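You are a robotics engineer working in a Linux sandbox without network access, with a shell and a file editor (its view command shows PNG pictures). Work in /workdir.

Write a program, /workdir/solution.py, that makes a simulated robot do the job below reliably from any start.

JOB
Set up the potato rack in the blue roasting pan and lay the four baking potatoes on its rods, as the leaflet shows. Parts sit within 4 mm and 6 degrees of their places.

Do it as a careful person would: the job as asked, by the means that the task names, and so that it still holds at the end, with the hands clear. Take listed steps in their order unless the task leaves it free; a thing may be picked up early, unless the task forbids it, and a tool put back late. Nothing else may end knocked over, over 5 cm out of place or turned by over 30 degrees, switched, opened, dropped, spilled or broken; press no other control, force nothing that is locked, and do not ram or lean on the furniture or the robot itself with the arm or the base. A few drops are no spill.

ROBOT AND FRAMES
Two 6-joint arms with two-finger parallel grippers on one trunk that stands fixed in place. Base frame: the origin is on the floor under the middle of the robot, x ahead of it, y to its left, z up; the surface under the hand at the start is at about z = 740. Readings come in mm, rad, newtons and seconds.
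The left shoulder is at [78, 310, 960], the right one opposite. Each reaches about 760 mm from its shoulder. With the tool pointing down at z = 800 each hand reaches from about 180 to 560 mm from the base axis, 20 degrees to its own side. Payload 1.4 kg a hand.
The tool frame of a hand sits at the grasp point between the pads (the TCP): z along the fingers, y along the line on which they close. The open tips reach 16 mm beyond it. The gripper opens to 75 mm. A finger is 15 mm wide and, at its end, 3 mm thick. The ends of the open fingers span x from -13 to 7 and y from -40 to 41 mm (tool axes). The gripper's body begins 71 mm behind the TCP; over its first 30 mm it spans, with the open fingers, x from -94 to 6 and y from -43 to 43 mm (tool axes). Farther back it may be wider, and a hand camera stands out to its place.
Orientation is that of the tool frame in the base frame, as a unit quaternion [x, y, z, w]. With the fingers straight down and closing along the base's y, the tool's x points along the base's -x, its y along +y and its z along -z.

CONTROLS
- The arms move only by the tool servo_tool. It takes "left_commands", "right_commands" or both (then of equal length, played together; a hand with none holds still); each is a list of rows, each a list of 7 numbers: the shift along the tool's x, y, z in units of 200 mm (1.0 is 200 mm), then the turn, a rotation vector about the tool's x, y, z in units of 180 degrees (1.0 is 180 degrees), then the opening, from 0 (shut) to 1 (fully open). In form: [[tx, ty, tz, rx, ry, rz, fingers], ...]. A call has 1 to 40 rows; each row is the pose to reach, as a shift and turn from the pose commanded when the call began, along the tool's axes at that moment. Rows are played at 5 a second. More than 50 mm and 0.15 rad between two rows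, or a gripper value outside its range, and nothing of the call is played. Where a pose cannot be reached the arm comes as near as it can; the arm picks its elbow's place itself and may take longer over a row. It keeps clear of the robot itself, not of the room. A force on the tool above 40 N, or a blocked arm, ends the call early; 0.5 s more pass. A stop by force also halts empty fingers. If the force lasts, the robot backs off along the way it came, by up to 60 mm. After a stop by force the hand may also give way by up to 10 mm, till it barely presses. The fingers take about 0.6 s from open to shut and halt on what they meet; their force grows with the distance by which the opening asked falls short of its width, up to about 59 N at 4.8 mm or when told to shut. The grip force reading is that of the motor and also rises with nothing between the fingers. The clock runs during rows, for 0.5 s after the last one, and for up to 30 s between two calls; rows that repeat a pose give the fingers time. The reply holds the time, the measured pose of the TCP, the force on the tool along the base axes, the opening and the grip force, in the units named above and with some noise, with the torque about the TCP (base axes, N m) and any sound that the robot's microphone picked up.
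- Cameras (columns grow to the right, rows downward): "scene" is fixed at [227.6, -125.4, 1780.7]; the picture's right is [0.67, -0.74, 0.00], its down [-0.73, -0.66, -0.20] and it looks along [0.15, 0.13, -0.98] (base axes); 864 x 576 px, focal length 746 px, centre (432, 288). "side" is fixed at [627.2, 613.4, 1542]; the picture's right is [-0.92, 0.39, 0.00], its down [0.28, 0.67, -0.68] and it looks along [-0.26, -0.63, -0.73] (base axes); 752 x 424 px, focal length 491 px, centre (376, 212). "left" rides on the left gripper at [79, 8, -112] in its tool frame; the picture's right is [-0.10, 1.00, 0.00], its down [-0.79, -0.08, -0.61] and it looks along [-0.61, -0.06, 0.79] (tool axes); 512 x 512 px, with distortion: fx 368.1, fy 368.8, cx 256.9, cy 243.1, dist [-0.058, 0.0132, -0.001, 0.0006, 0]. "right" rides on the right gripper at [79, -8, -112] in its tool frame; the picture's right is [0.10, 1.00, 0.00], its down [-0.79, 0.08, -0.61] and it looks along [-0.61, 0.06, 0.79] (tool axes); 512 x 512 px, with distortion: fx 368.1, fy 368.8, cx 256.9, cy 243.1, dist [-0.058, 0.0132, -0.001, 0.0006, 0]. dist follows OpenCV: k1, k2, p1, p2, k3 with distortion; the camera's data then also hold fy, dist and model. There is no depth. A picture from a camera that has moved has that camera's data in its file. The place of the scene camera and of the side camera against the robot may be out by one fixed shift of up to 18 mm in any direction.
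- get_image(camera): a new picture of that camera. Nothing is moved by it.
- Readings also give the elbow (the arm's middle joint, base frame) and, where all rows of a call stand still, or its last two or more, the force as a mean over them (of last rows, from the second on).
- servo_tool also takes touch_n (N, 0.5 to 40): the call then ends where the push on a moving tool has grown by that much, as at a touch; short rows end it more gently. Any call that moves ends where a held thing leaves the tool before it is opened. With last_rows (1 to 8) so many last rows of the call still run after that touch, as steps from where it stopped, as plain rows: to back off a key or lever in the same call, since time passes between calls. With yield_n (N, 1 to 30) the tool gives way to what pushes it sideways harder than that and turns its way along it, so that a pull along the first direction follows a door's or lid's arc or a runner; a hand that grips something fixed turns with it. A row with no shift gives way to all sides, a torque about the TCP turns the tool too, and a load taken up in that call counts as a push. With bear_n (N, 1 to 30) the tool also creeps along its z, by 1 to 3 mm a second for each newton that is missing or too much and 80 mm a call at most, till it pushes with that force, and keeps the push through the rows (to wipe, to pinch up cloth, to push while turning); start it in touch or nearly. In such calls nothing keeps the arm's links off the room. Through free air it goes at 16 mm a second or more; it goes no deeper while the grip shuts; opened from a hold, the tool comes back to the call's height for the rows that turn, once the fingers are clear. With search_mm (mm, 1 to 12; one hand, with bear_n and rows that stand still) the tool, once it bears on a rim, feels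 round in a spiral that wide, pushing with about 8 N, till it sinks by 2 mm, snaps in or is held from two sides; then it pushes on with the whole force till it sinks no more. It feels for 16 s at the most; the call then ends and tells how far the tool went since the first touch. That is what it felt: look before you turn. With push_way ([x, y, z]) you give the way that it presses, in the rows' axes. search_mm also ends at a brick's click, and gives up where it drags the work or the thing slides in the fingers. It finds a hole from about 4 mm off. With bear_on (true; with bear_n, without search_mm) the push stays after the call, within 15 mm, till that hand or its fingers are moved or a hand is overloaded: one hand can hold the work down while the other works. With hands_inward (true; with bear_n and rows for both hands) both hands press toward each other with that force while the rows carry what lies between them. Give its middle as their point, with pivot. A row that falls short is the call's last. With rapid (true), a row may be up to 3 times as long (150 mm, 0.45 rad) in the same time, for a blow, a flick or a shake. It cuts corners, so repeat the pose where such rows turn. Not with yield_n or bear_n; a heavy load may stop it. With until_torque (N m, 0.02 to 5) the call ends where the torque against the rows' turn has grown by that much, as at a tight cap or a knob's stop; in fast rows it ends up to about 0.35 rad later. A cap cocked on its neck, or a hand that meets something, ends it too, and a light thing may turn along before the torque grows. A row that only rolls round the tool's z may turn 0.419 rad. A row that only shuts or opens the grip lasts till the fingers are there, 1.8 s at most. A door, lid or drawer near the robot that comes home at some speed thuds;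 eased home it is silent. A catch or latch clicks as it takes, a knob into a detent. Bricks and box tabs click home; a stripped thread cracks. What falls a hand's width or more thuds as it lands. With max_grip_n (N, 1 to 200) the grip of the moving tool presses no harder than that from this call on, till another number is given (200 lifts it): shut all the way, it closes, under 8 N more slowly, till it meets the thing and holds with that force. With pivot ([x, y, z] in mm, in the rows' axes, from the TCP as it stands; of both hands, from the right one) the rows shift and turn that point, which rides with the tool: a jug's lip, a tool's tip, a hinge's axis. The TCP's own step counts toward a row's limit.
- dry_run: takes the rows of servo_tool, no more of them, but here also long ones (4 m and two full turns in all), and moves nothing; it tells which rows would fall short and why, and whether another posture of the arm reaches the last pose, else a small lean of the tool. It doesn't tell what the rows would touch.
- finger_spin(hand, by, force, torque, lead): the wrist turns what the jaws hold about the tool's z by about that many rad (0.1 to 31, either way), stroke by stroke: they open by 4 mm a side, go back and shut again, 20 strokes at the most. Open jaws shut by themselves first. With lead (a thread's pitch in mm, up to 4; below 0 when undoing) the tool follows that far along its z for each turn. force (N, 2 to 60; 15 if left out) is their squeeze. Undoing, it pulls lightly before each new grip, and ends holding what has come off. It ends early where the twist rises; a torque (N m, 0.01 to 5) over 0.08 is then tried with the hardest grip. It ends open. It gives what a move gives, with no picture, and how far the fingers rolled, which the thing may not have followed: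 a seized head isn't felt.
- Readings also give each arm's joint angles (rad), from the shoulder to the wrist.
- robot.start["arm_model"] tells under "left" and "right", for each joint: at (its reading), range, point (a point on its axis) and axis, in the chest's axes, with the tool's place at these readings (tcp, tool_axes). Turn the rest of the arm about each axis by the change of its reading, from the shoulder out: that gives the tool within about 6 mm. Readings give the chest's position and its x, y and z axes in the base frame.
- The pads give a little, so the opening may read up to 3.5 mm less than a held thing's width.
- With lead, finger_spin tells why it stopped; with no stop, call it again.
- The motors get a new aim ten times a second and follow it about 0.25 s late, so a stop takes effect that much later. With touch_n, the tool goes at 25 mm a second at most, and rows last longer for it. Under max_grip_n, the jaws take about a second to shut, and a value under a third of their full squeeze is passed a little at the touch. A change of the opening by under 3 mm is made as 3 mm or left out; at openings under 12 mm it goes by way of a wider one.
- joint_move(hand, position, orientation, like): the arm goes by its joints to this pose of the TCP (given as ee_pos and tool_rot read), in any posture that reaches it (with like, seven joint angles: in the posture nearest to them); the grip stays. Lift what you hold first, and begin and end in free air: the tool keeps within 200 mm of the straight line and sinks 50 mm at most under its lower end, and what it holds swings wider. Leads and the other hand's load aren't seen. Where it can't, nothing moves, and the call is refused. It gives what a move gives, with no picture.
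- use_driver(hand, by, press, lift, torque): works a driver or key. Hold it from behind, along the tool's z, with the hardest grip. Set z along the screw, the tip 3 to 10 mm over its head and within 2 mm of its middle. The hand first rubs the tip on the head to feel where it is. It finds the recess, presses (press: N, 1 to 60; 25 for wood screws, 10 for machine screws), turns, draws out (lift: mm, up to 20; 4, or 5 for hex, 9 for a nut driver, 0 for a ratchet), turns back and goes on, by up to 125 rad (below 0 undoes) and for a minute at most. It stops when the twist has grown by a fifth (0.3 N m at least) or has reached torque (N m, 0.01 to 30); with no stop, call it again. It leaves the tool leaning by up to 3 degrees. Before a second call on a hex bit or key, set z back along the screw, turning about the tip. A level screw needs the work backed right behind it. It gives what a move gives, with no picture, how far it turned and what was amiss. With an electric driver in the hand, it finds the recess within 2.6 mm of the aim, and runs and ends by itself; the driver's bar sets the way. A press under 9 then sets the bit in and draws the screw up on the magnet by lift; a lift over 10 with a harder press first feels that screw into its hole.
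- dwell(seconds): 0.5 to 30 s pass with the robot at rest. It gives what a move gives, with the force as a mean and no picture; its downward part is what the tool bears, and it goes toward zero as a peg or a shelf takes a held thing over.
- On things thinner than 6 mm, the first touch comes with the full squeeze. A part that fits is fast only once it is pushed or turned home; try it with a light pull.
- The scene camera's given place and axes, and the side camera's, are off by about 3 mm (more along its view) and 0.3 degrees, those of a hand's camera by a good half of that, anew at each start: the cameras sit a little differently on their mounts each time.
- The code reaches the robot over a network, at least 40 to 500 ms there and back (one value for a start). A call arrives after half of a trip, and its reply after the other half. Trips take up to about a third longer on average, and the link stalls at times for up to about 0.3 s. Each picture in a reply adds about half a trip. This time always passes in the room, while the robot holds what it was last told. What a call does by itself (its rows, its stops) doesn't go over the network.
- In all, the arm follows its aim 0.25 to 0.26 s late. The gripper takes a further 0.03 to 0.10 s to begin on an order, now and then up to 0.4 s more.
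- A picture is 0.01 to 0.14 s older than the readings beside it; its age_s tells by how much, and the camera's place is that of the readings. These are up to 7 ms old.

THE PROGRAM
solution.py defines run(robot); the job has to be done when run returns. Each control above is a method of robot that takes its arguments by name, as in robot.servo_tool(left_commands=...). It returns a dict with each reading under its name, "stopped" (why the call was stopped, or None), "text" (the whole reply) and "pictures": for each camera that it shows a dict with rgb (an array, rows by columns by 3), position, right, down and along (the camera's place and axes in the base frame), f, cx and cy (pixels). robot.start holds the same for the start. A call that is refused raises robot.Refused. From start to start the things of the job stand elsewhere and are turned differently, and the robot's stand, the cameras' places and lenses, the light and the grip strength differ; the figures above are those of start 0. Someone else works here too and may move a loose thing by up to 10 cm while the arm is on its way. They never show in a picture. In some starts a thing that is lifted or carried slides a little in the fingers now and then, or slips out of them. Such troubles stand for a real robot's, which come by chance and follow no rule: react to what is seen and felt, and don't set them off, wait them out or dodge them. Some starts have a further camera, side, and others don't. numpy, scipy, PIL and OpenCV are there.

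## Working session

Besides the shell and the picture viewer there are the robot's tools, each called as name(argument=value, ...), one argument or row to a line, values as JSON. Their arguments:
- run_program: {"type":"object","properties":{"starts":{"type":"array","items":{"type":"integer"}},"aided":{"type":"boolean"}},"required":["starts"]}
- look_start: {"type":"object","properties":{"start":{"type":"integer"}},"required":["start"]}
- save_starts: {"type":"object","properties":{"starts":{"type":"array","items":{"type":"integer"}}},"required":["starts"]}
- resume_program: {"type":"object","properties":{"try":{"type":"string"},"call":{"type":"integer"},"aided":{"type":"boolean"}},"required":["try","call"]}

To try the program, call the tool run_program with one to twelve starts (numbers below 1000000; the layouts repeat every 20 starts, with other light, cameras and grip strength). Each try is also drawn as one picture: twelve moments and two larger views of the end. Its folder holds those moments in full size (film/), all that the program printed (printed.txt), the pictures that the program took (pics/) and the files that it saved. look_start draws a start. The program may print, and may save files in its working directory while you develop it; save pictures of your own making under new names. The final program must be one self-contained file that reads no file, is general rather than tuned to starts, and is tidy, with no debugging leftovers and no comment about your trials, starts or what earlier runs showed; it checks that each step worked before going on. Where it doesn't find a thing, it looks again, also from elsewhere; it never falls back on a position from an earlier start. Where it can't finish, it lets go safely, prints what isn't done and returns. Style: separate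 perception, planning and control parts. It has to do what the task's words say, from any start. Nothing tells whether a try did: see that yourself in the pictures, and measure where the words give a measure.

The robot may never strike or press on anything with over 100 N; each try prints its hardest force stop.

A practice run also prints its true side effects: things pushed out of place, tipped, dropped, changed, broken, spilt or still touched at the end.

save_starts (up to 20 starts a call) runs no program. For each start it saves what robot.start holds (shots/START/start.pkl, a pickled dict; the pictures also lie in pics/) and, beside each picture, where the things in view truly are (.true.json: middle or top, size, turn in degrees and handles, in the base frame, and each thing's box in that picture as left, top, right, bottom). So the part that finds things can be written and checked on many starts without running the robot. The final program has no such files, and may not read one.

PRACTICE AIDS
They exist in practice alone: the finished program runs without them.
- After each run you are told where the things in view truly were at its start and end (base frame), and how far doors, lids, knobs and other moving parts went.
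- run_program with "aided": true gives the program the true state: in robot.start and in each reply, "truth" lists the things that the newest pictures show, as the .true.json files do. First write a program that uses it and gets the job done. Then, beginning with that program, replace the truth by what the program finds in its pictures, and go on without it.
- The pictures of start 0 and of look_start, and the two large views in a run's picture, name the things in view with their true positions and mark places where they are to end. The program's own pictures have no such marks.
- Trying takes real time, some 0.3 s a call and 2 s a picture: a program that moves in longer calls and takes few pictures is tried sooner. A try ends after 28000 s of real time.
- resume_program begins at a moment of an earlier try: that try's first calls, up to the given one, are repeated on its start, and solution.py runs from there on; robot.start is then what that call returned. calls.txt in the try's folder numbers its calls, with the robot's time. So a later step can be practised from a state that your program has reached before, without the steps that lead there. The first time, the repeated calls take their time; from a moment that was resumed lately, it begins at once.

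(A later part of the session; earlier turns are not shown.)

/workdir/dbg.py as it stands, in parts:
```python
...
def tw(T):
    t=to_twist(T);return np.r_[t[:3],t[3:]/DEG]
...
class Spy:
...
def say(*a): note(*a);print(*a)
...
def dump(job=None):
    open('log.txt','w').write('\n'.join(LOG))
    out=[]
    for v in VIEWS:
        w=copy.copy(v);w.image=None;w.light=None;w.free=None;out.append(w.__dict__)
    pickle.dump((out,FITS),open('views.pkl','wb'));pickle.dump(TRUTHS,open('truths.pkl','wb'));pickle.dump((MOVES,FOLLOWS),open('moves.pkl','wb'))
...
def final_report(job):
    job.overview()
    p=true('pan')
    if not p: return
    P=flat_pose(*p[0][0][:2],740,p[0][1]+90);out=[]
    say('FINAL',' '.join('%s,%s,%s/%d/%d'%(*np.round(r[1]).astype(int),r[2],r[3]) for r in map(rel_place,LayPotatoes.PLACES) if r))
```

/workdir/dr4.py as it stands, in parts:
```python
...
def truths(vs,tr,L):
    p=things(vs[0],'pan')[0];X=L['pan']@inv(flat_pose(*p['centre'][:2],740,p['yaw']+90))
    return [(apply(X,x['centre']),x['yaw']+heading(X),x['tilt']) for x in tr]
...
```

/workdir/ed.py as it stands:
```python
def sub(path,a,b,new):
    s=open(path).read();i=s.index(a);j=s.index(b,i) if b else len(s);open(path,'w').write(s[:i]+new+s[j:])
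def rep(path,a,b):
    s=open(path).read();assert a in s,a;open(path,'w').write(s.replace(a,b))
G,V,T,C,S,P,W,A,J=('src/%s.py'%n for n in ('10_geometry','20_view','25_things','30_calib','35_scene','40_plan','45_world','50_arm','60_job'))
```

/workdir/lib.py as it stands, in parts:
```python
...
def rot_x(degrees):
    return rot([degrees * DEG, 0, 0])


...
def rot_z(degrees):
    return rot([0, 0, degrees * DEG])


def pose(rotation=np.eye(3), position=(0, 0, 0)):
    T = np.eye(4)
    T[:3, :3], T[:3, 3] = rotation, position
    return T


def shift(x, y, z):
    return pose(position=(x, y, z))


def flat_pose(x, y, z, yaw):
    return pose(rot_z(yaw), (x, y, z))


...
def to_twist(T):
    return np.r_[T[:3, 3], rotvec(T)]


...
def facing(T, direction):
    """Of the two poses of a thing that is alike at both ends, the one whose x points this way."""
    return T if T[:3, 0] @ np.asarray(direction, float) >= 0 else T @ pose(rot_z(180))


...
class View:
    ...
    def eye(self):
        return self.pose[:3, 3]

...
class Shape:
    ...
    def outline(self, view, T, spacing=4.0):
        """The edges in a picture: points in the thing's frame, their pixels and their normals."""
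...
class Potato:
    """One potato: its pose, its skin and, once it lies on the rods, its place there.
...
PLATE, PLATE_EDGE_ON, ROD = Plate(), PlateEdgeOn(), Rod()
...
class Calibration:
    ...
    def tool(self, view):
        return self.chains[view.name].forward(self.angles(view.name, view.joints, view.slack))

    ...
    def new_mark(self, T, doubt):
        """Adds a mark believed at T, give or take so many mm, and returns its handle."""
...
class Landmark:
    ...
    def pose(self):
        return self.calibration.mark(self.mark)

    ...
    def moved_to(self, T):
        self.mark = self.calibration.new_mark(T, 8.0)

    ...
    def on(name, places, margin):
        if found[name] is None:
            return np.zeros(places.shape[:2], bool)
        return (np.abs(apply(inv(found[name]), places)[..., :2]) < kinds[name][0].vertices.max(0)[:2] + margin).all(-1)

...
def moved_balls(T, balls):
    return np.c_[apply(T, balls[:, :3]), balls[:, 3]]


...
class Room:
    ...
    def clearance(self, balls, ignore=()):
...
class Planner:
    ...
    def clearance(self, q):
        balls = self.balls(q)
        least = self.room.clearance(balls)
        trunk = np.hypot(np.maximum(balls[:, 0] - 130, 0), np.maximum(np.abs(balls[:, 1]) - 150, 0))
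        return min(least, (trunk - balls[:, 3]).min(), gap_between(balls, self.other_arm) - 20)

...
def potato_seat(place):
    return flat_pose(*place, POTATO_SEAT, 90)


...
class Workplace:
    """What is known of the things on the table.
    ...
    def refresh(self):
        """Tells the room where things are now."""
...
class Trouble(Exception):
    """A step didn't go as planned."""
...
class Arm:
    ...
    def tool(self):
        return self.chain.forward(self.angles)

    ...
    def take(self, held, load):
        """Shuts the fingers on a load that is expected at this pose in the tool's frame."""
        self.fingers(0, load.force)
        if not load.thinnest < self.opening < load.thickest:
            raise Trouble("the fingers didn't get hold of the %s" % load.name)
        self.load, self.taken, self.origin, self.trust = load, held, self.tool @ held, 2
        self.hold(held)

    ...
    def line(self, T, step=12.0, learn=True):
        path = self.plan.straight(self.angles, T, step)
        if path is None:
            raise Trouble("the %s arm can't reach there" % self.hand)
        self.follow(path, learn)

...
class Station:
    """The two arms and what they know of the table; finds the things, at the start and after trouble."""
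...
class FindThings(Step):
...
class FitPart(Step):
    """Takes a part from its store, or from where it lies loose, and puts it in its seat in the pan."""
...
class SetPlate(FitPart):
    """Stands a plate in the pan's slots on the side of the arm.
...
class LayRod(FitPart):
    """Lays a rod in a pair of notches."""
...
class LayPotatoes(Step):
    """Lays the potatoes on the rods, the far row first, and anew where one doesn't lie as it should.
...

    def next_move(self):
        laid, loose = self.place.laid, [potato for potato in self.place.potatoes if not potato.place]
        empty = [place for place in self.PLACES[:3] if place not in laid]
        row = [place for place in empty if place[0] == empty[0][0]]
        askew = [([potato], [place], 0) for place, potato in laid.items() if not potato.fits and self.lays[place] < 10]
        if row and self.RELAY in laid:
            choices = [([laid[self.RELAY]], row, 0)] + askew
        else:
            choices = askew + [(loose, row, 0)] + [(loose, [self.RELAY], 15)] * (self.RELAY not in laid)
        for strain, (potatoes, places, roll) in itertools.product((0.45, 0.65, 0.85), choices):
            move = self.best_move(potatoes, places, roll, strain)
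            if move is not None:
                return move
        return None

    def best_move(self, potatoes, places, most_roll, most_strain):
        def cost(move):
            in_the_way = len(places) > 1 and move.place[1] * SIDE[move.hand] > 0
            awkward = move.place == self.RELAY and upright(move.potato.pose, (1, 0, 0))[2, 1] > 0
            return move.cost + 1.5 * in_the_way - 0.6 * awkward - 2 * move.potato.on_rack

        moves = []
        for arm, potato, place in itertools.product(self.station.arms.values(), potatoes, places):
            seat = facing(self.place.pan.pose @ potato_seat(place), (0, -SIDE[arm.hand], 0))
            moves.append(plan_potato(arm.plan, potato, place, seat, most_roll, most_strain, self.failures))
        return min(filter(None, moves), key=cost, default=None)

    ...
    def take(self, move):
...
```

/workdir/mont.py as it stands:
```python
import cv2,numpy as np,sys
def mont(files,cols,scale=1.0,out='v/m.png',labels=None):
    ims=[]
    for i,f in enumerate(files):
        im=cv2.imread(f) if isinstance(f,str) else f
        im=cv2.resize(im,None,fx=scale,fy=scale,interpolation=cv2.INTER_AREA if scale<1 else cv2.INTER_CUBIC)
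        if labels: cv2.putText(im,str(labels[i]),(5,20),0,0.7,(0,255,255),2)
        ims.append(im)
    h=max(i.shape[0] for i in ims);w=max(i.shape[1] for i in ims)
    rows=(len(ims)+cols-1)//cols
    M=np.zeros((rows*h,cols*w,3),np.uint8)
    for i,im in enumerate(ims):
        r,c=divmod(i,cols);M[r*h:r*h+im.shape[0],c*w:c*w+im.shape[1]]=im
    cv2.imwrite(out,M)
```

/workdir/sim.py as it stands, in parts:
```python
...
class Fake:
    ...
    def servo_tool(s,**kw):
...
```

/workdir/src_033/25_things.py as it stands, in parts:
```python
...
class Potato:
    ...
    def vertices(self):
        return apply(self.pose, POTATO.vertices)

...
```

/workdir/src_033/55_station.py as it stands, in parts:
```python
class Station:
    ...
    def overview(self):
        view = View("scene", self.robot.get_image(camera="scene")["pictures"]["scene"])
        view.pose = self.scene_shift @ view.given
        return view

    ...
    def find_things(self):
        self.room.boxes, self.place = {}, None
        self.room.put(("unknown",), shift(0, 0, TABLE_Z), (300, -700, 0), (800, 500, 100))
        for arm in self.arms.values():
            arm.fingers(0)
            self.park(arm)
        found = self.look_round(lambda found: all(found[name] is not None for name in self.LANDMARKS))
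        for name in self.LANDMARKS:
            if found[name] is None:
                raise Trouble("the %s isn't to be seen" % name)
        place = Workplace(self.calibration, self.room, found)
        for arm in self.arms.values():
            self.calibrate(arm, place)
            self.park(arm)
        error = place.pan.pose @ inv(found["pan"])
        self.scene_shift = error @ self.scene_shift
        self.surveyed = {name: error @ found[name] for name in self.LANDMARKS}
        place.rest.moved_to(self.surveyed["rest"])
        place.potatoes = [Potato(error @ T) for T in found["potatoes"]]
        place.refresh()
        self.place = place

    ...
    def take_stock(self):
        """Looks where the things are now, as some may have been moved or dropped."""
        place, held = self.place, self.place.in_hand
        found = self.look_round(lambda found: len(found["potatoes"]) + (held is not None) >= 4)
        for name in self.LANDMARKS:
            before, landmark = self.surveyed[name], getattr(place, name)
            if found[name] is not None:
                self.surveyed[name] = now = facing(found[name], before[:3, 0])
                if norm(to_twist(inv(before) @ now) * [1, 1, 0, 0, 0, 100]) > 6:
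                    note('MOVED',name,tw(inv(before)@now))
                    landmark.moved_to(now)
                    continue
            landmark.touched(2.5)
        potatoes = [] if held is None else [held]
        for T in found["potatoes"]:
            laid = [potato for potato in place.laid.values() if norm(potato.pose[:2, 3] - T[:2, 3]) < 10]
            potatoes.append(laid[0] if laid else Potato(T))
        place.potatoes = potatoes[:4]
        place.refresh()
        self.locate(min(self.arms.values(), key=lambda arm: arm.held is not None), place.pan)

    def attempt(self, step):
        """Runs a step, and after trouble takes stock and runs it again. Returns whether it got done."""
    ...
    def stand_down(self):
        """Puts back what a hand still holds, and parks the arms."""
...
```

```bash
cd /workdir && cat > rt2.py <<'E'
from dev import *
import sim,json
F=sim.Fake(9);st=Station(F)
for (x,y,yaw) in [(585,-50,0),(585,0,0),(585,50,0),(574,-107,-4),(564,-57,-3),(535,-57,-1),(523,-8,2)]:
    pan=flat_pose(x,y,740,yaw)
    place=Workplace(st.calibration,st.room,dict(pan=pan,holder=flat_pose(x-180,y,740,0),rest=flat_pose(506,y-260,740,0),potatoes=[]));st.place=place
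    place.plates+= [-1,1];place.rods+=[-21,-55,55,21];place.stored[PLATE]=[];place.stored[ROD]=[]
    lp=LayPotatoes(st)
    for name,have in (('alone',lambda p:[p]),('+relay',lambda p:{p,(-38,52)}),('all',lambda p:lp.PLACES)):
        out=[]
        for p in lp.PLACES:
            res=''
            for roll in (-5,5):
                place.potatoes=[]
                for q in have(p):
                    po=Potato(pan@potato_seat(q)@pose(rot_x(roll*(q==p))));po.place=q;place.potatoes.append(po)
                    if q==p: me=po
                place.refresh()
                r='-'
                for k,s in enumerate((0.45,0.65,0.85)):
                    m=lp.best_move([me],[p],0,s)
                    if m: r=m.hand[0]+str(k);break
                res+=r+' '
            out.append(res)
        print((x,y),name,out)
E
python3 rt2.py
```

```text
(585, -50) alone ['r0 r0 ', 'l1 l0 ', 'r0 r0 ', 'l0 l0 ']
(585, -50) +relay ['r0 r0 ', '- - ', 'r0 r0 ', 'l0 l0 ']
(585, -50) all ['- - ', '- - ', 'r0 r0 ', 'l0 l0 ']
(585, 0) alone ['r0 r0 ', 'l0 l0 ', 'r0 r0 ', 'l0 l0 ']
(585, 0) +relay ['r0 r0 ', '- - ', 'r0 r0 ', 'l0 l0 ']
(585, 0) all ['- - ', '- - ', 'r0 r0 ', 'l0 l0 ']
(585, 50) alone ['r1 r0 ', 'l0 l0 ', 'r0 r0 ', 'l0 l0 ']
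(585, 50) +relay ['r1 r0 ', '- - ', 'r0 r0 ', 'l0 l0 ']
(585, 50) all ['- - ', '- - ', 'r0 r0 ', 'l0 l0 ']
(574, -107) alone ['r0 r0 ', 'r0 r0 ', 'r0 r0 ', 'r0 r0 ']
(574, -107) +relay ['r0 r0 ', '- - ', 'r0 r0 ', 'r0 r0 ']
(574, -107) all ['- - ', '- - ', 'r0 r0 ', 'r0 r0 ']
(564, -57) alone ['r0 r0 ', 'r0 r0 ', 'r0 r0 ', 'r0 r0 ']
(564, -57) +relay ['r0 r0 ', '- - ', 'r0 r0 ', 'r0 r0 ']
(564, -57) all ['- - ', '- - ', 'r0 r0 ', 'r0 r0 ']
(535, -57) alone ['r0 r0 ', 'r0 r0 ', 'r0 r0 ', 'l0 l0 ']
(535, -57) +relay ['r0 r0 ', '- r1 ', 'r0 r0 ', 'l0 l0 ']
(535, -57) all ['r1 r0 ', '- - ', 'r0 r0 ', 'l0 l0 ']
(523, -8) alone ['r0 r0 ', 'l0 l0 ', 'r0 r0 ', 'l0 l0 ']
(523, -8) +relay ['r0 r0 ', 'l0 l0 ', 'r0 r0 ', 'l0 l0 ']
(523, -8) all ['r2 r0 ', 'l0 l0 ', 'r0 r0 ', 'l0 l0 ']
```

```bash
cd /workdir && python3 - <<'E'
exec(open('ed.py').read())
sub(J,'    def next_move(self):','    def best_move(', '''    def next_move(self):
        """An askew potato comes first, before its neighbours shut it in, unless it is only being handed on."""
        laid, loose = self.place.laid, [potato for potato in self.place.potatoes if not potato.place]
        empty = [place for place in self.PLACES[:3] if place not in laid]
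        row = [place for place in empty if place[0] == empty[0][0]]
        askew = {place: ([potato], [place], 0) for place, potato in laid.items()
                 if not potato.fits and self.lays[place] < 10}
        if self.RELAY not in laid:
            onward = [(loose, row, 0), (loose, [self.RELAY], 15)]
        elif row:
            onward = [([laid[self.RELAY]], row, 0), askew.pop(self.RELAY, (loose, row, 0))]
        else:
            onward = []
        for choices in (askew.values(), onward):
            for strain, (potatoes, places, roll) in itertools.product((0.45, 0.65, 0.85), choices):
                move = self.best_move(potatoes, places, roll, strain)
                if move is not None:
                    return move
        return None

''')
E
for r in 020 021 022 023 024 025 026 027 028 029 033; do echo "== $r $(ls -d runs/${r}_* | wc -l)"; grep -H "Trouble\|trouble" runs/${r}_*/printed.txt | sed 's/runs.//;s/.printed.txt//' | sort | uniq -c | cut -c1-130 | head -12; done
```

```text
== 020 6
== 021 6
== 022 8
== 023 12
      4 023_start41:Trouble with rod 2: the fingers missed the rod
      1 023_start41:Trouble with rod 2: the rod isn't seen to lie in its notches
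      4 023_start42:Trouble with rod 1: the fingers missed the rod
      1 023_start42:Trouble with rod 1: the rod isn't seen to lie in its notches
      4 023_start43:Trouble with rod 2: the fingers missed the rod
      1 023_start43:Trouble with rod 2: the rod isn't seen to lie in its notches
      4 023_start44:Trouble with rod 2: the fingers missed the rod
      1 023_start44:Trouble with rod 2: the rod isn't seen to lie in its notches
      4 023_start45:Trouble with rod 2: the fingers missed the rod
      1 023_start45:Trouble with rod 2: the rod isn't seen to lie in its notches
      4 023_start46:Trouble with rod 1: the fingers missed the rod
      1 023_start46:Trouble with rod 1: the rod isn't seen to lie in its notches
== 024 2
      5 024_start41:Trouble with rod 3: the plate isn't where it was
      4 024_start42:Trouble with rod 3: the fingers missed the rod
      1 024_start42:Trouble with rod 3: the rod isn't seen to lie in its notches
== 025 2
== 026 12
      4 026_start44:Trouble with the potatoes: the potato isn't where the fingers took it
      1 026_start47:Trouble with the potatoes: 0 not on the rods, 1 lying askew
      3 026_start48:Trouble with the potatoes: 0 not on the rods, 1 lying askew
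      1 026_start49:Trouble with the potatoes: 0 not on the rods, 1 lying askew
== 027 10
      1 027_start45:Trouble with the potatoes: the potato isn't where the fingers took it
      4 027_start54:Trouble with the right plate: the holder isn't where it was
      1 027_start54:Trouble with the right plate: the move ended early: stopped in row 6 (right hand): the held thing left the too
      1 027_start55:Trouble with the potatoes: the potato doesn't come down between the rods
== 028 12
      1 028_start6:trouble the holder isn't where it was
== 029 5
      1 029_start1:Trouble with the left plate: injected
      5 029_start1:Trouble with the left plate: no plate is to be found that the fingers can get at
      1 029_start1:Trouble with the right plate: the fingers missed the plate
      1 029_start1:Trouble with the right plate: the move ended early: stopped in row 6 (right hand): the held thing left the tool
      1 029_start1:Trouble with the right plate: the plate isn't where the fingers took it
      1 029_start2:Trouble with the left plate: injected
      5 029_start2:Trouble with the left plate: no plate is to be found that the fingers can get at
      1 029_start5:Trouble with rod 1: injected
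      1 029_start5:Trouble with the right plate: injected
      2 029_start8:Trouble with the left plate: no plate is to be found that the fingers can get at
      1 029_start8:Trouble with the left plate: row 1 steps farther than a row can; nothing moved
      1 029_start8:Trouble with the left plate: the fingers missed the plate
== 033 10
      1 033_start62:Trouble with the potatoes: the left arm can't reach there
      1 033_start62:Trouble with the potatoes: the potato doesn't come down between the rods
     12 033_start65:Trouble with the potatoes: 0 not on the rods, 1 lying askew
      1 033_start69:Trouble with the potatoes: the potato doesn't come down between the rods
```

```bash
cd /workdir && cat > moved.py <<'E'
import pickle,glob,numpy as np,sys
n=0
for f in sorted(glob.glob('runs/0[1-9]*/truths.pkl')):
    T=pickle.load(open(f,'rb'))
    if not T: continue
    n+=1;last={};first=[]
    for k,t in T:
        t=t['things'] if isinstance(t,dict) else t
        for x in t:
            nm=x['name'];c=np.array(x['centre'],float)
            if nm in('roasting pan','plate holder','rod rest'):
                if nm in last and np.linalg.norm(c-last[nm][1])>8: print(f[5:-11],nm,last[nm][0],k,(c-last[nm][1]))
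                last[nm]=(k,c)
            if 'potato' in nm and c[2]<762:
                if not any(np.linalg.norm(c-p)<8 for p in first):
                    first.append(c)
                    if len(first)>4: print(f[5:-11],'potato',k,c)
print(n)
E
python3 moved.py
```

```text
029_start8 roasting pan 110 111 [-12.  -4.   9.]
029_start8 roasting pan 112 113 [-20. -14.   0.]
029_start8 plate holder 112 113 [-17.  -6.   0.]
030_start6 plate holder 102 103 [-17.   0.   0.]
032_start12 plate holder 127 128 [-12.   2.   0.]
032_start3 roasting pan 11 12 [-30.   5.   0.]
125
```

```bash
cd /workdir && ls -d runs/*_start3 runs/*_start23 runs/*_start43 runs/*_start63; sed -n 1,18p runs/032_start3/calls.txt | cut -c1-150; head -20 runs/032_start3/log.txt | cut -c1-160; grep -v "^   fit" runs/032_start3/log.txt | head -12 | cut -c1-200; cat e6.py
```

```text
runs/011_start3
runs/022_start23
runs/023_start43
runs/026_start43
runs/028_start3
runs/030_start3
runs/031_start3
runs/032_start3
runs/033_start63
1 1.7 s servo_tool
2 3.3 s servo_tool
3 5.1 s servo_tool
4 8.6 s servo_tool
5 8.8 s get_image
6 15.1 s servo_tool
7 15.3 s get_image
8 18.8 s servo_tool
9 19.1 s get_image
10 22.1 s servo_tool
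11 22.4 s get_image
12 26.4 s servo_tool
13 26.7 s get_image
14 31.9 s servo_tool
15 35.9 s servo_tool
16 36.2 s get_image
17 38.8 s servo_tool
18 39.0 s get_image
   fit [-1] PanRim 103 0.85 [-3.74 -0.68  0.01  0.    0.   -0.18]
   fit [-1] Wooden 55 0.87 [ 3.53 -0.03  0.   -0.    0.    0.59]
   fit [-1] Wooden 44 0.98 [ 5.09 -0.35  0.   -0.    0.   -0.42]
   fit [0] PanRim 148 0.99 [ 2.08 -4.92  6.28 -2.07 -1.12  0.24]
   fit [0] PanRim 148 0.99 [ 2.07 -4.92  6.28 -2.08 -1.12  0.24]
   fit [0] PanRim 148 0.99 [ 2.08 -4.92  6.28 -2.07 -1.12  0.24]
   fit [0] PanRim 148 0.99 [ 2.07 -4.92  6.28 -2.08 -1.12  0.24]
   fit [0] PanRim 148 0.99 [ 2.08 -4.92  6.28 -2.08 -1.12  0.24]
   fit [0] PanRim 148 0.99 [ 2.07 -4.92  6.28 -2.08 -1.12  0.24]
   fit [0] PanRim 148 0.99 [ 2.07 -4.92  6.27 -2.08 -1.12  0.24]
   fit [0] PanRim 148 0.99 [ 2.07 -4.92  6.27 -2.08 -1.11  0.24]
   fit [0] Wooden 16 0.29 [-15.9    7.54  -0.05   0.14   0.14  -5.15]
   fit [0] Wooden 16 0.29 [-15.9    7.54  -0.05   0.14   0.14  -5.15]
   fit [0] Wooden 16 0.29 [-15.9    7.54  -0.05   0.14   0.14  -5.15]
   fit [0] Wooden 16 0.29 [-15.9    7.54  -0.05   0.14   0.14  -5.15]
   fit [0] Wooden 56 1.0 [-10.68   6.74  -0.07   0.08   0.09  -0.22]
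   fit [0] Wooden 16 0.29 [-15.9    7.53  -0.05   0.14   0.14  -5.14]
   fit [0] Wooden 16 0.29 [-15.9    7.54  -0.05   0.14   0.14  -5.14]
   fit [0] Wooden 32 0.71 [-21.19   6.79   0.02   0.12   0.14  -0.14]
   fit [1] PanRim 109 0.94 [ 0.67  0.57  1.19 -0.37 -0.88  0.26]
chi [0.87 0.84 2.02 1.1  0.57 2.17 1.64 0.61 1.25 2.51 1.23 0.99 0.8  1.98] pan [501.39   8.26 739.65   0.     0.     0.95] [([505.0, 5.0, 754.0], -90.0, 0)]
INJECT topple right 21
TROUBLE the right plate injected 9
MOVED pan [-27.72   4.68   0.36   0.     0.     0.4 ]
likely [(0.6, [350.0, -15.0, 754.0]), (0.55, [348.0, -13.0, 765.0]), (0.44, [365.0, -18.0, 744.0])] [388.11 -31.45 741.02]
loose fits [(579, 0.74), (506, 0.71), (482, 0.65)]
found loose 10 [-98.38 -28.4   25.64  65.15  53.37  67.87] ('TRUE', [-100.0, -29.0, 28.0], -100, 79)
at rest [-98.38 -28.4   28.32  65.15  53.37  67.87] 78.18728116868472
grip plan right None
plate in hand 14 183 0.84 [ -1.88   0.57 -24.28  -0.07  -0.01   0.73]
TROUBLE the right plate the plate has slid in the fingers 15
likely [(0.56, [351.0, -15.0, 754.0]), (0.5, [348.0, -14.0, 765.0]), (0.45, [365.0, -17.0, 744.0])] [376.47 -17.31 762.3 ]
import traceback
def run(robot):
    try:
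        st=Station(Spy(robot));st.attempt(FindThings(st,'find'));rng=np.random.default_rng(int(abs(st.place.pan.pose[0,3])*100))
        steps=[SetPlate(st,'right'),SetPlate(st,'left')]
        k=0;todo={steps[k]:'topple',steps[1-k]:'slide'}
        lift=FitPart.lift;take=Arm.take;cur=[]
        def take_(arm,held,load):
            if todo.get(steps[0])=='slide' and load is SetPlate.LOAD:
                del todo[steps[0]];P=arm.tool@held;say('INJECT slide',arm.hand)
                arm.line(P@shift(*SetPlate.GRIP)@pose(rot_y(-7),(3,0,23))@shift(*-np.array(SetPlate.GRIP))@inv(held))
                take(arm,held,load);arm.origin=P
            else: take(arm,held,load)
        def lift_(s,arm,j):
            lift(s,arm,j)
            if todo.get(s)=='topple':
                del todo[s];T=arm.tool@arm.held;sgn=np.sign(T[0,1]);tilt=rng.uniform(14,24)
                arm.line(T@shift(0,sgn*rng.uniform(3,8),-rng.uniform(22,32))@pose(rot_x(-sgn*tilt))@inv(arm.held),12,False)
                arm.reply=arm.robot.servo_tool(**{arm.hand+'_commands':[[0,0,0,0,0,0,0.4]]*3+[[0,0,-0.2,0,0,0,0.4]]*3+[[0,0,-0.2,0,0,0,0]]*3+[[0,0,0,0,0,0,0]]*0})
                arm._moved_to(arm._read(arm.reply));arm.aim=arm.chain.inverse(arm.chain.forward(arm.aim)@shift(0,0,-40),arm.aim)
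                say('INJECT topple',arm.hand,round(tilt));raise Trouble('injected')
        FitPart.lift=lift_;Arm.take=take_
        while steps and st.attempt(steps[0]): steps.pop(0)
        st.stand_down();say('left to do',len(steps))
    except Exception: say(traceback.format_exc())
    finally: dump()
```

```bash
cd /workdir && cat src/30_calib.py src/35_scene.py src/36_stray.py
```

```text
def adjoint(T):
    """Carries a small motion of a frame over to the frame T that rides on it."""
    R, (x, y, z) = T[:3, :3].T, T[:3, 3]
    return np.block([[R, -R @ np.array([[0, -z, y], [z, 0, -x], [-y, x, 0]])], [np.zeros((3, 3)), R]])


class Calibration:
    """Where the hands and cameras truly are, worked out from sightings of things on the table.

    Each arm has an offset and some play in every joint, and its camera sits a little off on its
    mount. The unknowns are these, the table's height, and x, y and yaw of each mark (a thing
    that stood still while it was sighted).
    """

    SCATTER = 0.09 * DEG
    ARM_PRIOR = np.r_[np.zeros(12), np.array([0.15, 0.05, 0.04, 0.04, 0.06, 0.07]) * DEG]
    ARM_SIGMA = np.r_[np.full(6, 2.0 * DEG), spread(1.5, 1.5, 1.5, 0.2, 0.2, 0.2), np.full(6, 0.04 * DEG)]
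    TABLE = 36

    def __init__(self, chains):
        self.chains = chains
        self.prior = np.r_[self.ARM_PRIOR, self.ARM_PRIOR, 0.0]
        self.sigma = np.r_[self.ARM_SIGMA, self.ARM_SIGMA, 2.0]
        self.values = self.prior.copy()
        self.covariance = np.diag(self.sigma ** 2)
        self.sightings = []

    @property
    def table(self):
        return TABLE_Z + self.values[self.TABLE]

    def offsets(self, hand):
        return self.values[18 * HANDS.index(hand):][:6]

    def mount_error(self, hand):
        return from_twist(self.values[18 * HANDS.index(hand) + 6:][:6])

    def play(self, hand):
        return self.values[18 * HANDS.index(hand) + 12:][:6]

    def angles(self, hand, readings, slack):
        """The true joint angles; slack tells to which side (-1 to 1) each joint's play is taken up."""
        return readings + self.offsets(hand) - self.play(hand) * slack

    def tool(self, view):
        return self.chains[view.name].forward(self.angles(view.name, view.joints, view.slack))

    def camera(self, view):
        return self.tool(view) @ view.mount @ self.mount_error(view.name)

    def new_mark(self, T, doubt):
        """Adds a mark believed at T, give or take so many mm, and returns its handle."""
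        start = [T[0, 3], T[1, 3], heading(T) * DEG]
        sigma = [doubt, doubt, doubt / 200]
        self.prior, self.values = np.r_[self.prior, start], np.r_[self.values, start]
        self.sigma = np.r_[self.sigma, sigma]
        self.covariance = block_diag(self.covariance, np.diag(np.square(sigma)))
        return len(self.values) - 3

    def mark(self, k):
        return flat_pose(*self.values[k:k + 2], self.table, self.values[k + 2] / DEG)

    def _model(self, view, k):
        """How the mark's place in the camera changes with the unknowns, and the noise in it."""
        at, arm = self.mark(k), 18 * HANDS.index(view.name)
        joints = self.chains[view.name].jacobian(view.joints + self.offsets(view.name), at)
        J = np.zeros((6, len(self.values)))
        J[:, arm:arm + 6], J[:, arm + 12:arm + 18] = -joints, joints * view.slack
        J[:, arm + 6:arm + 12] = -adjoint(inv(self.camera(view)) @ at)
        J[:3, k:k + 2], J[5, k + 2], J[2, self.TABLE] = at[:2, :3].T, 1, 1
        loose = spread(0.4, 0.4, 0.4, 0.08, 0.08, 0.08) * np.interp(view.joints[2], [28 * DEG, 58 * DEG], [6, 1])
        return J, joints @ joints.T * self.SCATTER ** 2 + np.diag(loose ** 2)

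    def doubt(self, view, k):
        """The covariance of where a mark will be found by a view."""
        J, noise = self._model(view, k)
        return J @ self.covariance @ J.T + noise

    def add(self, view, k, fit):
        self.sightings.append((view.bare(), k, inv(view.pose) @ fit.measured, inv(fit.information + 1e-9 * np.eye(6))))
        self.solve()

    def solve(self):
        """Updates the unknowns, and returns how badly each sighting agrees with them."""
        for _ in range(3):
            information = np.diag(self.sigma ** -2.0)
            pull, misses = (self.prior - self.values) / self.sigma ** 2, []
            for view, k, seen, covariance in self.sightings:
                J, noise = self._model(view, k)
                miss = to_twist(inv(self.mark(k)) @ self.camera(view) @ seen)
                weight = inv(covariance + noise)
                misses.append(np.sqrt(abs(miss @ weight @ miss)))
                weight = weight * min(1.0, 3.5 / misses[-1])
                information, pull = information + J.T @ weight @ J, pull + J.T @ weight @ miss
            self.covariance = inv(information)
            self.values = self.values + self.covariance @ pull
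        return np.array(misses)


class Landmark:
    """A thing that stands flat on the table, followed from picture to picture."""

    def __init__(self, name, outline, shapes, calibration, T):
        self.name, self.outline, self.shapes, self.calibration = name, outline, shapes, calibration
        self.mark = calibration.new_mark(T, 12.0)

    @property
    def pose(self):
        return self.calibration.mark(self.mark)

    @property
    def vague(self):
        """Whether it is known only from afar."""
        return np.trace(self.calibration.covariance[self.mark:self.mark + 2, self.mark:self.mark + 2]) > 100

    def touched(self, doubt=1.5):
        """Allows for the thing having been nudged."""
        self.mark = self.calibration.new_mark(self.pose, doubt)

    def moved_to(self, T):
        self.mark = self.calibration.new_mark(T, 8.0)

    def sight(self, view, covers=()):
        """Fits the thing in a view near where it was, and lets the calibration learn from that.

        Returns its pose as this view has it, or None if it isn't there.
        """
        view.pose = self.calibration.camera(view)
        doubt = self.calibration.doubt(view, self.mark)
        shapes = [shape.covered(covers) for shape in self.shapes]
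        starts, least = [self.pose @ shift(x, 0, z) for x, z in ((0, 0), (4, -4), (-4, 4), (4, 4), (-4, -4))], (35, 0.55)
        if np.sqrt(doubt[0, 0] + doubt[1, 1]) > 8:
            offsets = np.random.default_rng(0).multivariate_normal(np.zeros(6), doubt / 3, 6)
            starts = [self.pose, self._search(view, 60, 9)] + [self.pose @ from_twist(offset) for offset in offsets]
            starts = [fit_shape([self.outline.covered(covers)], [view], self.pose, doubt, (30, 24, 16, 10, 6), T).pose
                      for T in starts]
            least = (55, 0.7)
        fit = max((fit_shape(shapes, [view], self.pose, 2 * doubt, (10, 6, 4, 3, 2), T) for T in starts),
                  key=lambda fit: fit.count)
        miss = to_twist(inv(self.pose) @ fit.pose)
        if not fit.good(*least) or miss @ np.linalg.solve(doubt, miss) > 40:
            return None
        self.calibration.add(view, self.mark, fit)
        return self.calibration.camera(view) @ inv(view.pose) @ fit.pose

    def find_again(self, view, covers=()):
        """Looks for the thing in a wider area, in case it has been moved."""
        view.pose = self.calibration.camera(view)
        start, doubt = self._search(view, 130, 45), spread(10, 10, 2, 0.4, 0.4, 5)
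        T = fit_shape([self.outline.covered(covers)], [view], start, doubt, (24, 16, 10, 6)).pose
        fit = fit_shape([shape.covered(covers) for shape in self.shapes], [view], start, doubt, (10, 6, 4, 3, 2), T)
        if not fit.good(60, 0.7):
            return None
        self.mark = self.calibration.new_mark(fit.pose, 4.0)
        return self.sight(view, covers)

    def _search(self, view, distance, turn):
        T = self.pose
        top = TopView(view, T[:2, 3] - distance - 160, T[:2, 3] + distance + 160, T[2, 3] + 16)
        return top.search(self.outline, T[2, 3], heading(T) + np.arange(-turn, turn + 1, 3),
                          allowed=lambda places: norm(places[..., :2] - T[:2, 3], axis=-1) < distance)[0][1]


def level(T):
    return flat_pose(*T[:3, 3], heading(T))


def survey(view, known=None):
    """The rough places of the things in a picture from above, added to those known; None for what isn't seen."""
    found = dict(known or {"pan": None, "rest": None, "holder": None, "potatoes": []})
    top = TopView(view, (200, -640), (800, 580), TABLE_Z + 18)
    kinds = {"pan": PAN, "rest": REST, "holder": HOLDER}

    def on(name, places, margin):
        if found[name] is None:
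            return np.zeros(places.shape[:2], bool)
        return (np.abs(apply(inv(found[name]), places)[..., :2]) < kinds[name][0].vertices.max(0)[:2] + margin).all(-1)

    def free(places):
        return ~np.any([on(name, places, 15) for name in kinds], 0)

    for name, shapes in kinds.items():
        if found[name] is None:
            score, T = top.search(shapes[0], TABLE_Z, range(-90, 90, 3), allowed=free)[0]
            if score > (0.4 if name == "pan" else 0.56):
                T = fit_shape(shapes, [view], T, spread(4, 4, 0.1, 0.01, 0.01, 2), (5, 4, 3)).pose
                found[name] = facing(level(T), (1, 0, 0))
    high = TopView(view, (200, -640), (800, 580), TABLE_Z + POTATO_SEAT)
    spots = (top.search(POTATO, TABLE_Z + POTATO_HEIGHT, range(-90, 90, 10), 4, allowed=free)
             + high.search(POTATO, high.z, range(-90, 90, 10), 4, allowed=lambda places: on("pan", places, 5)))
    for score, T in sorted(spots, key=lambda spot: -spot[0]):
        if score > 0.65 and all(norm(T[:2, 3] - other[:2, 3]) > 45 for other in found["potatoes"]):
            found["potatoes"] = (found["potatoes"] + [T])[:4]
    return found


class NewEdges(TopView):
    """The edges in a fixed camera's picture that weren't in an earlier one, for finding a dropped part."""

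    CELL = 1.5

    def __init__(self, view, earlier, near, reach):
        super().__init__(view, near[:2] - reach, near[:2] + reach, TABLE_Z + 25)
        now, before = self.directions(view), self.directions(earlier)
        ways = now * np.clip(1 - 1.5 * (before * now.conj()).real / (np.abs(now) + 1e-6), 0, 1) * self.known
        self.ways = [cv2.GaussianBlur(part.astype(np.float32), (0, 0), 0.7) for part in (ways.real, ways.imag)]

    def directions(self, view):
        """Each cell's edge as a complex number: twice its angle, and a length of up to 1."""
        light = view.sample(self.view.project(self.places), cv2.GaussianBlur(np.log(view.image + 20), (0, 0), 0.6))
        steps = np.gradient(light, axis=0) + 1j * np.gradient(light, axis=1)
        return (steps ** 2).sum(2) / ((np.abs(steps) ** 2).sum(2) + 0.03 ** 2)

    def agreement(self, part, T):
        """For each cell, how well the edges agree (up to 1) when the part is slid there from the middle."""
        eye = self.view.eye
        points, tangents = part.visible(apply(inv(T), eye), 3 / norm(T[:3, 3] - eye))
        rays = apply(T, [points, points + 0.1 * tangents]) - eye
        flat = (eye + rays * (self.z - eye[2]) / rays[..., 2:] - apply(T, part.middle)) @ [1, 1j, 0] / self.CELL
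        ways = -np.exp(2j * np.angle(flat[1] - flat[0]))
        weights = ((ways[:, None] * ways.conj()).real > 0.7).sum(1) ** -0.5
        cells = np.round([flat[0].real, flat[0].imag]).astype(int)
        half = np.abs(cells).max(1)
        kernel = np.zeros(2 * half + 1, complex)
        np.add.at(kernel, tuple(cells + half[:, None]), ways * weights / weights.sum())
        return sum(cv2.filter2D(image, -1, weight.astype(np.float32), borderType=cv2.BORDER_CONSTANT)
                   for image, weight in zip(self.ways, (kernel.real, kernel.imag)))

    def likeliest(self, part, count):
        """The part's likeliest poses as (agreement, pose), the best first. Their heights aren't known."""
        found, best, centred = [], [], shift(*-part.middle)
        for attitude in part.attitudes():
            score = self.agreement(part, pose(attitude, self.places.mean((0, 1))) @ centred)
            cell = np.unravel_index(score.argmax(), score.shape)
            found.append((score[cell], pose(attitude, self.places[cell]) @ centred))
        for score, T in sorted(found, key=lambda pair: -pair[0]):
            if len(best) < count and all(part.apart(T, other) > 10 for _, other in best):
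                best.append((score, T))
        return best


def fit_loose(part, views, guesses, eye, possible):
    """The best possible pose of a loose part in views from several sides, or None.

    Each guess is tried at all heights on its line of sight from the eye.
    """
    doubt, slides, fits = spread(8, 5, 6, part.ROLL, 8, 4), np.outer(np.arange(-22, 22.1, 0.5), [1, 0, 0]), []
    for guess, height in itertools.product(guesses, range(4, 62, 8)):
        middle = apply(guess, part.middle)
        T = shift(*(middle - eye) * (TABLE_Z + height - middle[2]) / (middle - eye)[2]) @ guess
        T = fit_shape(part.features, views, T, doubt, (12, 8, 5)).pose
        scores = sum(shape.scores(view, T, slides) for shape in part.features for view in views)
        fit = fit_shape(part.features, views, T @ shift(*slides[scores.argmax()]), doubt, (5, 4, 3, 2))
        if fit.good(60, 0.55) and possible(fit.pose):
            fits.append(fit)
    note('loose fits',sorted([(f.count,round(f.share,2)) for f in fits],key=lambda f:-f[0]*f[1]**2)[:4])
    return max(fits, key=lambda fit: fit.count * fit.share ** 2).pose if fits else None
```

```bash
cd /workdir && sed -n '/^class Landmark/,$p' src/25_things.py; grep -n "^class \|^def " src/25_things.py src/20_view.py src/10_geometry.py
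```

```text
src/25_things.py:1:class Coloured(Convex):
src/25_things.py:25:class Wooden(Coloured):
src/25_things.py:44:class PanRim(Coloured):
src/25_things.py:58:class PostTops(Shape):
src/25_things.py:83:class Part(Shape):
src/25_things.py:105:class Plate(Part):
src/25_things.py:146:class PlateEdgeOn(Plate):
src/25_things.py:173:class PlateTop(Plate):
src/25_things.py:181:class RodShaft(Shape):
src/25_things.py:206:class Placed(Shape):
src/25_things.py:217:class Masked(Shape):
src/25_things.py:227:class RodHead(Convex):
src/25_things.py:238:class RodGleam(Shape):
src/25_things.py:251:class Rod(Part):
src/25_things.py:267:def fit_held_rod(view, T):
src/25_things.py:289:class Skin(Shape):
src/25_things.py:335:class Potato:
src/25_things.py:400:def pan_vertices():
src/25_things.py:412:def potato_vertices(count=1500):
src/25_things.py:422:def potato_normals(count):
src/25_things.py:456:class TopView:
src/20_view.py:5:def blueness(colours):
src/20_view.py:9:def white_balanced(rgb):
src/20_view.py:19:class View:
src/20_view.py:120:def linear(colours):
src/20_view.py:125:def slope(rows, blur=1.0):
src/20_view.py:129:def closeness(offsets, reach):
src/20_view.py:133:def peaks(rows, offsets):
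src/20_view.py:141:def behind_box(points, eye, low, high):
src/20_view.py:148:class Shape:
src/20_view.py:214:class Fit:
src/20_view.py:228:def fit_shape(shapes, views, guess, doubt, reaches=(6, 4, 3, 2), start=None):
src/20_view.py:261:def along_lines(starts, ends, eye, spacing):
src/20_view.py:274:class Convex(Shape):
src/10_geometry.py:29:def unit(v):
src/10_geometry.py:34:def rot(vector):
src/10_geometry.py:38:def rotvec(matrix):
src/10_geometry.py:42:def rot_x(degrees):
src/10_geometry.py:46:def rot_y(degrees):
src/10_geometry.py:50:def rot_z(degrees):
src/10_geometry.py:54:def pose(rotation=np.eye(3), position=(0, 0, 0)):
src/10_geometry.py:60:def shift(x, y, z):
src/10_geometry.py:64:def flat_pose(x, y, z, yaw):
src/10_geometry.py:68:def from_twist(twist):
src/10_geometry.py:72:def to_twist(T):
src/10_geometry.py:76:def apply(T, points):
src/10_geometry.py:80:def heading(T):
src/10_geometry.py:84:def corners(low, high):
src/10_geometry.py:88:def spread(x, y, z, roll, pitch, yaw):
src/10_geometry.py:93:def facing(T, direction):
src/10_geometry.py:98:def upright(T, direction):
src/10_geometry.py:103:class Chain:
```

```bash
cd /workdir && python3 - <<'E'
exec(open('ed.py').read())
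ST='src/55_station.py'
rep(C,'''        self.chains = chains
        self.prior =''','''        self.chains = chains
        self.reset()

    def reset(self):
        self.prior =''')
rep(S,'''def survey(view''','''def has_moved(before, now):
    return norm(to_twist(inv(before) @ facing(now, before[:3, 0])) * [1, 1, 0, 0, 0, 100]) > 6


def survey(view''')
rep(ST,'''        self.room.boxes, self.place = {}, None
''','''        """Surveys the table and calibrates both arms on the pan and the holder, which must stand still for it."""
        self.calibration.reset()
        self.room.boxes, self.place, self.scene_shift = {}, None, np.eye(4)
''')
rep(ST,'''        error = place.pan.pose @ inv(found["pan"])
        self.scene_shift = error @ self.scene_shift
        self.surveyed = {name: error @ found[name] for name in self.LANDMARKS}
        place.rest.moved_to(self.surveyed["rest"])
        place.potatoes = [Potato(error @ T) for T in found["potatoes"]]
''','''        again = survey(self.overview())
        for name in self.LANDMARKS:
            if again[name] is not None and has_moved(found[name], again[name]):
                raise Trouble("the %s was moved meanwhile" % name)
        self.scene_shift = place.pan.pose @ inv(found["pan"])
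        self.surveyed = {name: self.scene_shift @ found[name] for name in self.LANDMARKS}
        place.rest.moved_to(self.surveyed["rest"])
        potatoes = max(again["potatoes"], found["potatoes"], key=len)
        place.potatoes = [Potato(self.scene_shift @ T) for T in potatoes]
''')
rep(ST,'''                if norm(to_twist(inv(before) @ now) * [1, 1, 0, 0, 0, 100]) > 6:
''','''                if has_moved(before, now):
''')
E
cat > e7.py <<'E'
import traceback
def run(robot):
    st=None
    try:
        st=Station(Spy(robot));st.attempt(FindThings(st,'find'));rng=np.random.default_rng(int(abs(st.place.pan.pose[0,3])*100));place=st.place
        def offset(name,T,half):
            for _ in range(300):
                a=rng.uniform(0,6.283);D=shift(*rng.uniform(25,100)*np.array([np.cos(a),np.sin(a),0]))@T@pose(rot_z(rng.normal(0,5)))@inv(T)
                b=np.array([(x,y,0,1) for x in np.linspace(-half[0],half[0],9) for y in np.linspace(-half[1],half[1],9)]);b=moved_balls(D@T,b);b[:,2]=755
                if st.room.clearance(b,name)>5 and 330<(D@T)[0,3]<615: return D
            return np.eye(4)
        def phantom(name):
            lm=getattr(place,name);D=offset([name,'plate','rod']+[('potato',p) for p in place.laid.values()],lm.pose,lm.outline.vertices.max(0));say('INJECT',name,tw(inv(lm.pose)@D@lm.pose)[[0,1,5]].round())
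            was=lm.vague;lm.mark=st.calibration.new_mark(D@lm.pose,8 if was else 0.7);st.surveyed[name]=D@st.surveyed[name]
            if name=='pan':
                for p in place.laid.values(): p.pose=D@p.pose
            place.refresh()
        steps=[SetPlate(st,'right'),SetPlate(st,'left'),*(LayRod(st,n,x) for n,x in enumerate((-21,-55,55,21),1)),LayPotatoes(st)]
        before={steps[rng.integers(2)]:'holder',steps[2+rng.integers(4)]:'rest'};after={steps[rng.integers(2)]:'pan',steps[2+rng.integers(4)]:'pan'}
        ts=FitPart.take_stored
        def ts_(s,*a):
            if s in before: phantom(before.pop(s))
            ts(s,*a)
            if s in after: phantom(after.pop(s))
        FitPart.take_stored=ts_
        ev=list(rng.permutation(['potato','pan','drop','over']));take=LayPotatoes.take;low=LayPotatoes.lower;sr=LayPotatoes.see_rack
        def drop(arm):
            for g in (1,1,0): r=arm.robot.servo_tool(**{arm.hand+'_commands':[[0,0,-0.2*(g==1 and arm.reply is None),0,0,0,g]]*4})
            arm.reply=r;say('INJECT drop',arm.hand,arm.tool[:3,3].round());raise Trouble('injected')
        def take_(s,m):
            e=ev[0] if ev else None
            if e=='potato' and not m.potato.place:
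                ev.pop(0);D=offset([('potato',m.potato)],m.potato.pose,(44,27));say('INJECT potato',tw(inv(m.potato.pose)@D@m.potato.pose)[[0,1,5]].round());m.potato.pose=D@m.potato.pose;place.refresh()
            take(s,m)
            if e=='pan': ev.pop(0);phantom('pan')
            if e=='drop': ev.pop(0);drop(st.arms[m.hand])
        def low_(s,arm,*a):
            if ev and ev[0]=='over': ev.pop(0);arm.line(shift(*rng.normal(0,8,2),10)@arm.tool);drop(arm)
            return low(s,arm,*a)
        LayPotatoes.take=take_;LayPotatoes.lower=low_
        while steps and st.attempt(steps[0]): steps.pop(0)
        st.stand_down();say('left to do',len(steps));final_report(st)
    except Exception: say(traceback.format_exc())
    finally: dump()
E
./build.sh e7.py; sed -n '/^class Potato/,/^def pan_vertices/p' src/25_things.py
```

```text
class Potato:
    """One potato: its pose, its skin and, once it lies on the rods, its place there.

    While a hand has it, `close_up` is its skin as that hand sees it.
    """

    def __init__(self, T):
        self.pose, self.place, self.fits = T, None, False
        self.skin, self.close_up = Skin(), None

    @property
    def known(self):
        return bool(self.skin.patches)

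    @property
    def on_rack(self):
        return self.pose[2, 3] > TABLE_Z + 45

    @property
    def vertices(self):
        return apply(self.pose, POTATO.vertices)

    def recognise(self, view, others):
        """Finds it by its outline alone, whichever way round and up it lies, and learns its skin."""
        outline = [Masked(POTATO, self._apart(view, others))]
        for rolls, doubt, share in (([POTATO_ROLL], spread(10, 10, 2, 0.3, 0.3, 10), 0.8),
                                    ([POTATO_ROLL, -15, 165, 195], spread(10, 10, 3, 10, 4, 10), 0.55)):
            guesses = [level(self.pose) @ pose(rot_z(yaw) @ rot_x(roll)) for yaw in (0, 180) for roll in rolls]
            fit = max((fit_shape(outline, [view], T, doubt, (30, 20, 12, 8, 5, 3, 2)) for T in guesses),
                      key=lambda fit: fit.count)
            if fit.good(40, share):
                self.pose = fit.pose
                self.skin.learn(view, fit.pose)
                return True
        return False

    def follow(self, view, others, T, doubt):
        """Finds it near a pose by its speckles and its outline; where the speckles don't show, by its outline."""
        skin, outline = self.close_up or self.skin, Masked(POTATO, self._apart(view, others))
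        view = self._apart(view, [other for other in others
                                  if norm(other.pose[:3, 3] - view.eye) < norm(T[:3, 3] - view.eye)])
        rough = fit_shape([outline], [view], T, np.minimum(doubt, spread(20, 20, 20, 1, 2, 20)), (30, 20, 12, 8, 5))
        starts = [rough.pose @ pose(rot_x(roll)) for roll in (0, 10, -10, 20, -20, 30, -30)]
        starts.insert(rough.good(40, 0.6), T)
        fits = []
        for start in starts:
            start = fit_shape([skin], [view], start, spread(1.5, 1.5, 1.5, 6, 3, 3), (12, 6)).pose
            fit = fit_shape([skin, outline], [view], T, doubt, (5, 3, 2), start)
            if fit.good(40, 0.3) and fit_shape([skin], [view], fit.pose, doubt / 100, (2,)).good(12, 0.3):
                self.pose = fit.pose
                return True
            fits.append(fit)
        best = max(fits, key=lambda fit: fit.count)
        if not best.good(45, 0.25) and not fit_shape([outline], [view], best.pose, doubt / 100, (3,)).good(30, 0.45):
            return False
        self.pose = best.pose
        return True

    @staticmethod
    def _apart(view, others):
        for other in others:
            view = view.without(other.vertices, 10)
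        return view


def pan_vertices():
```

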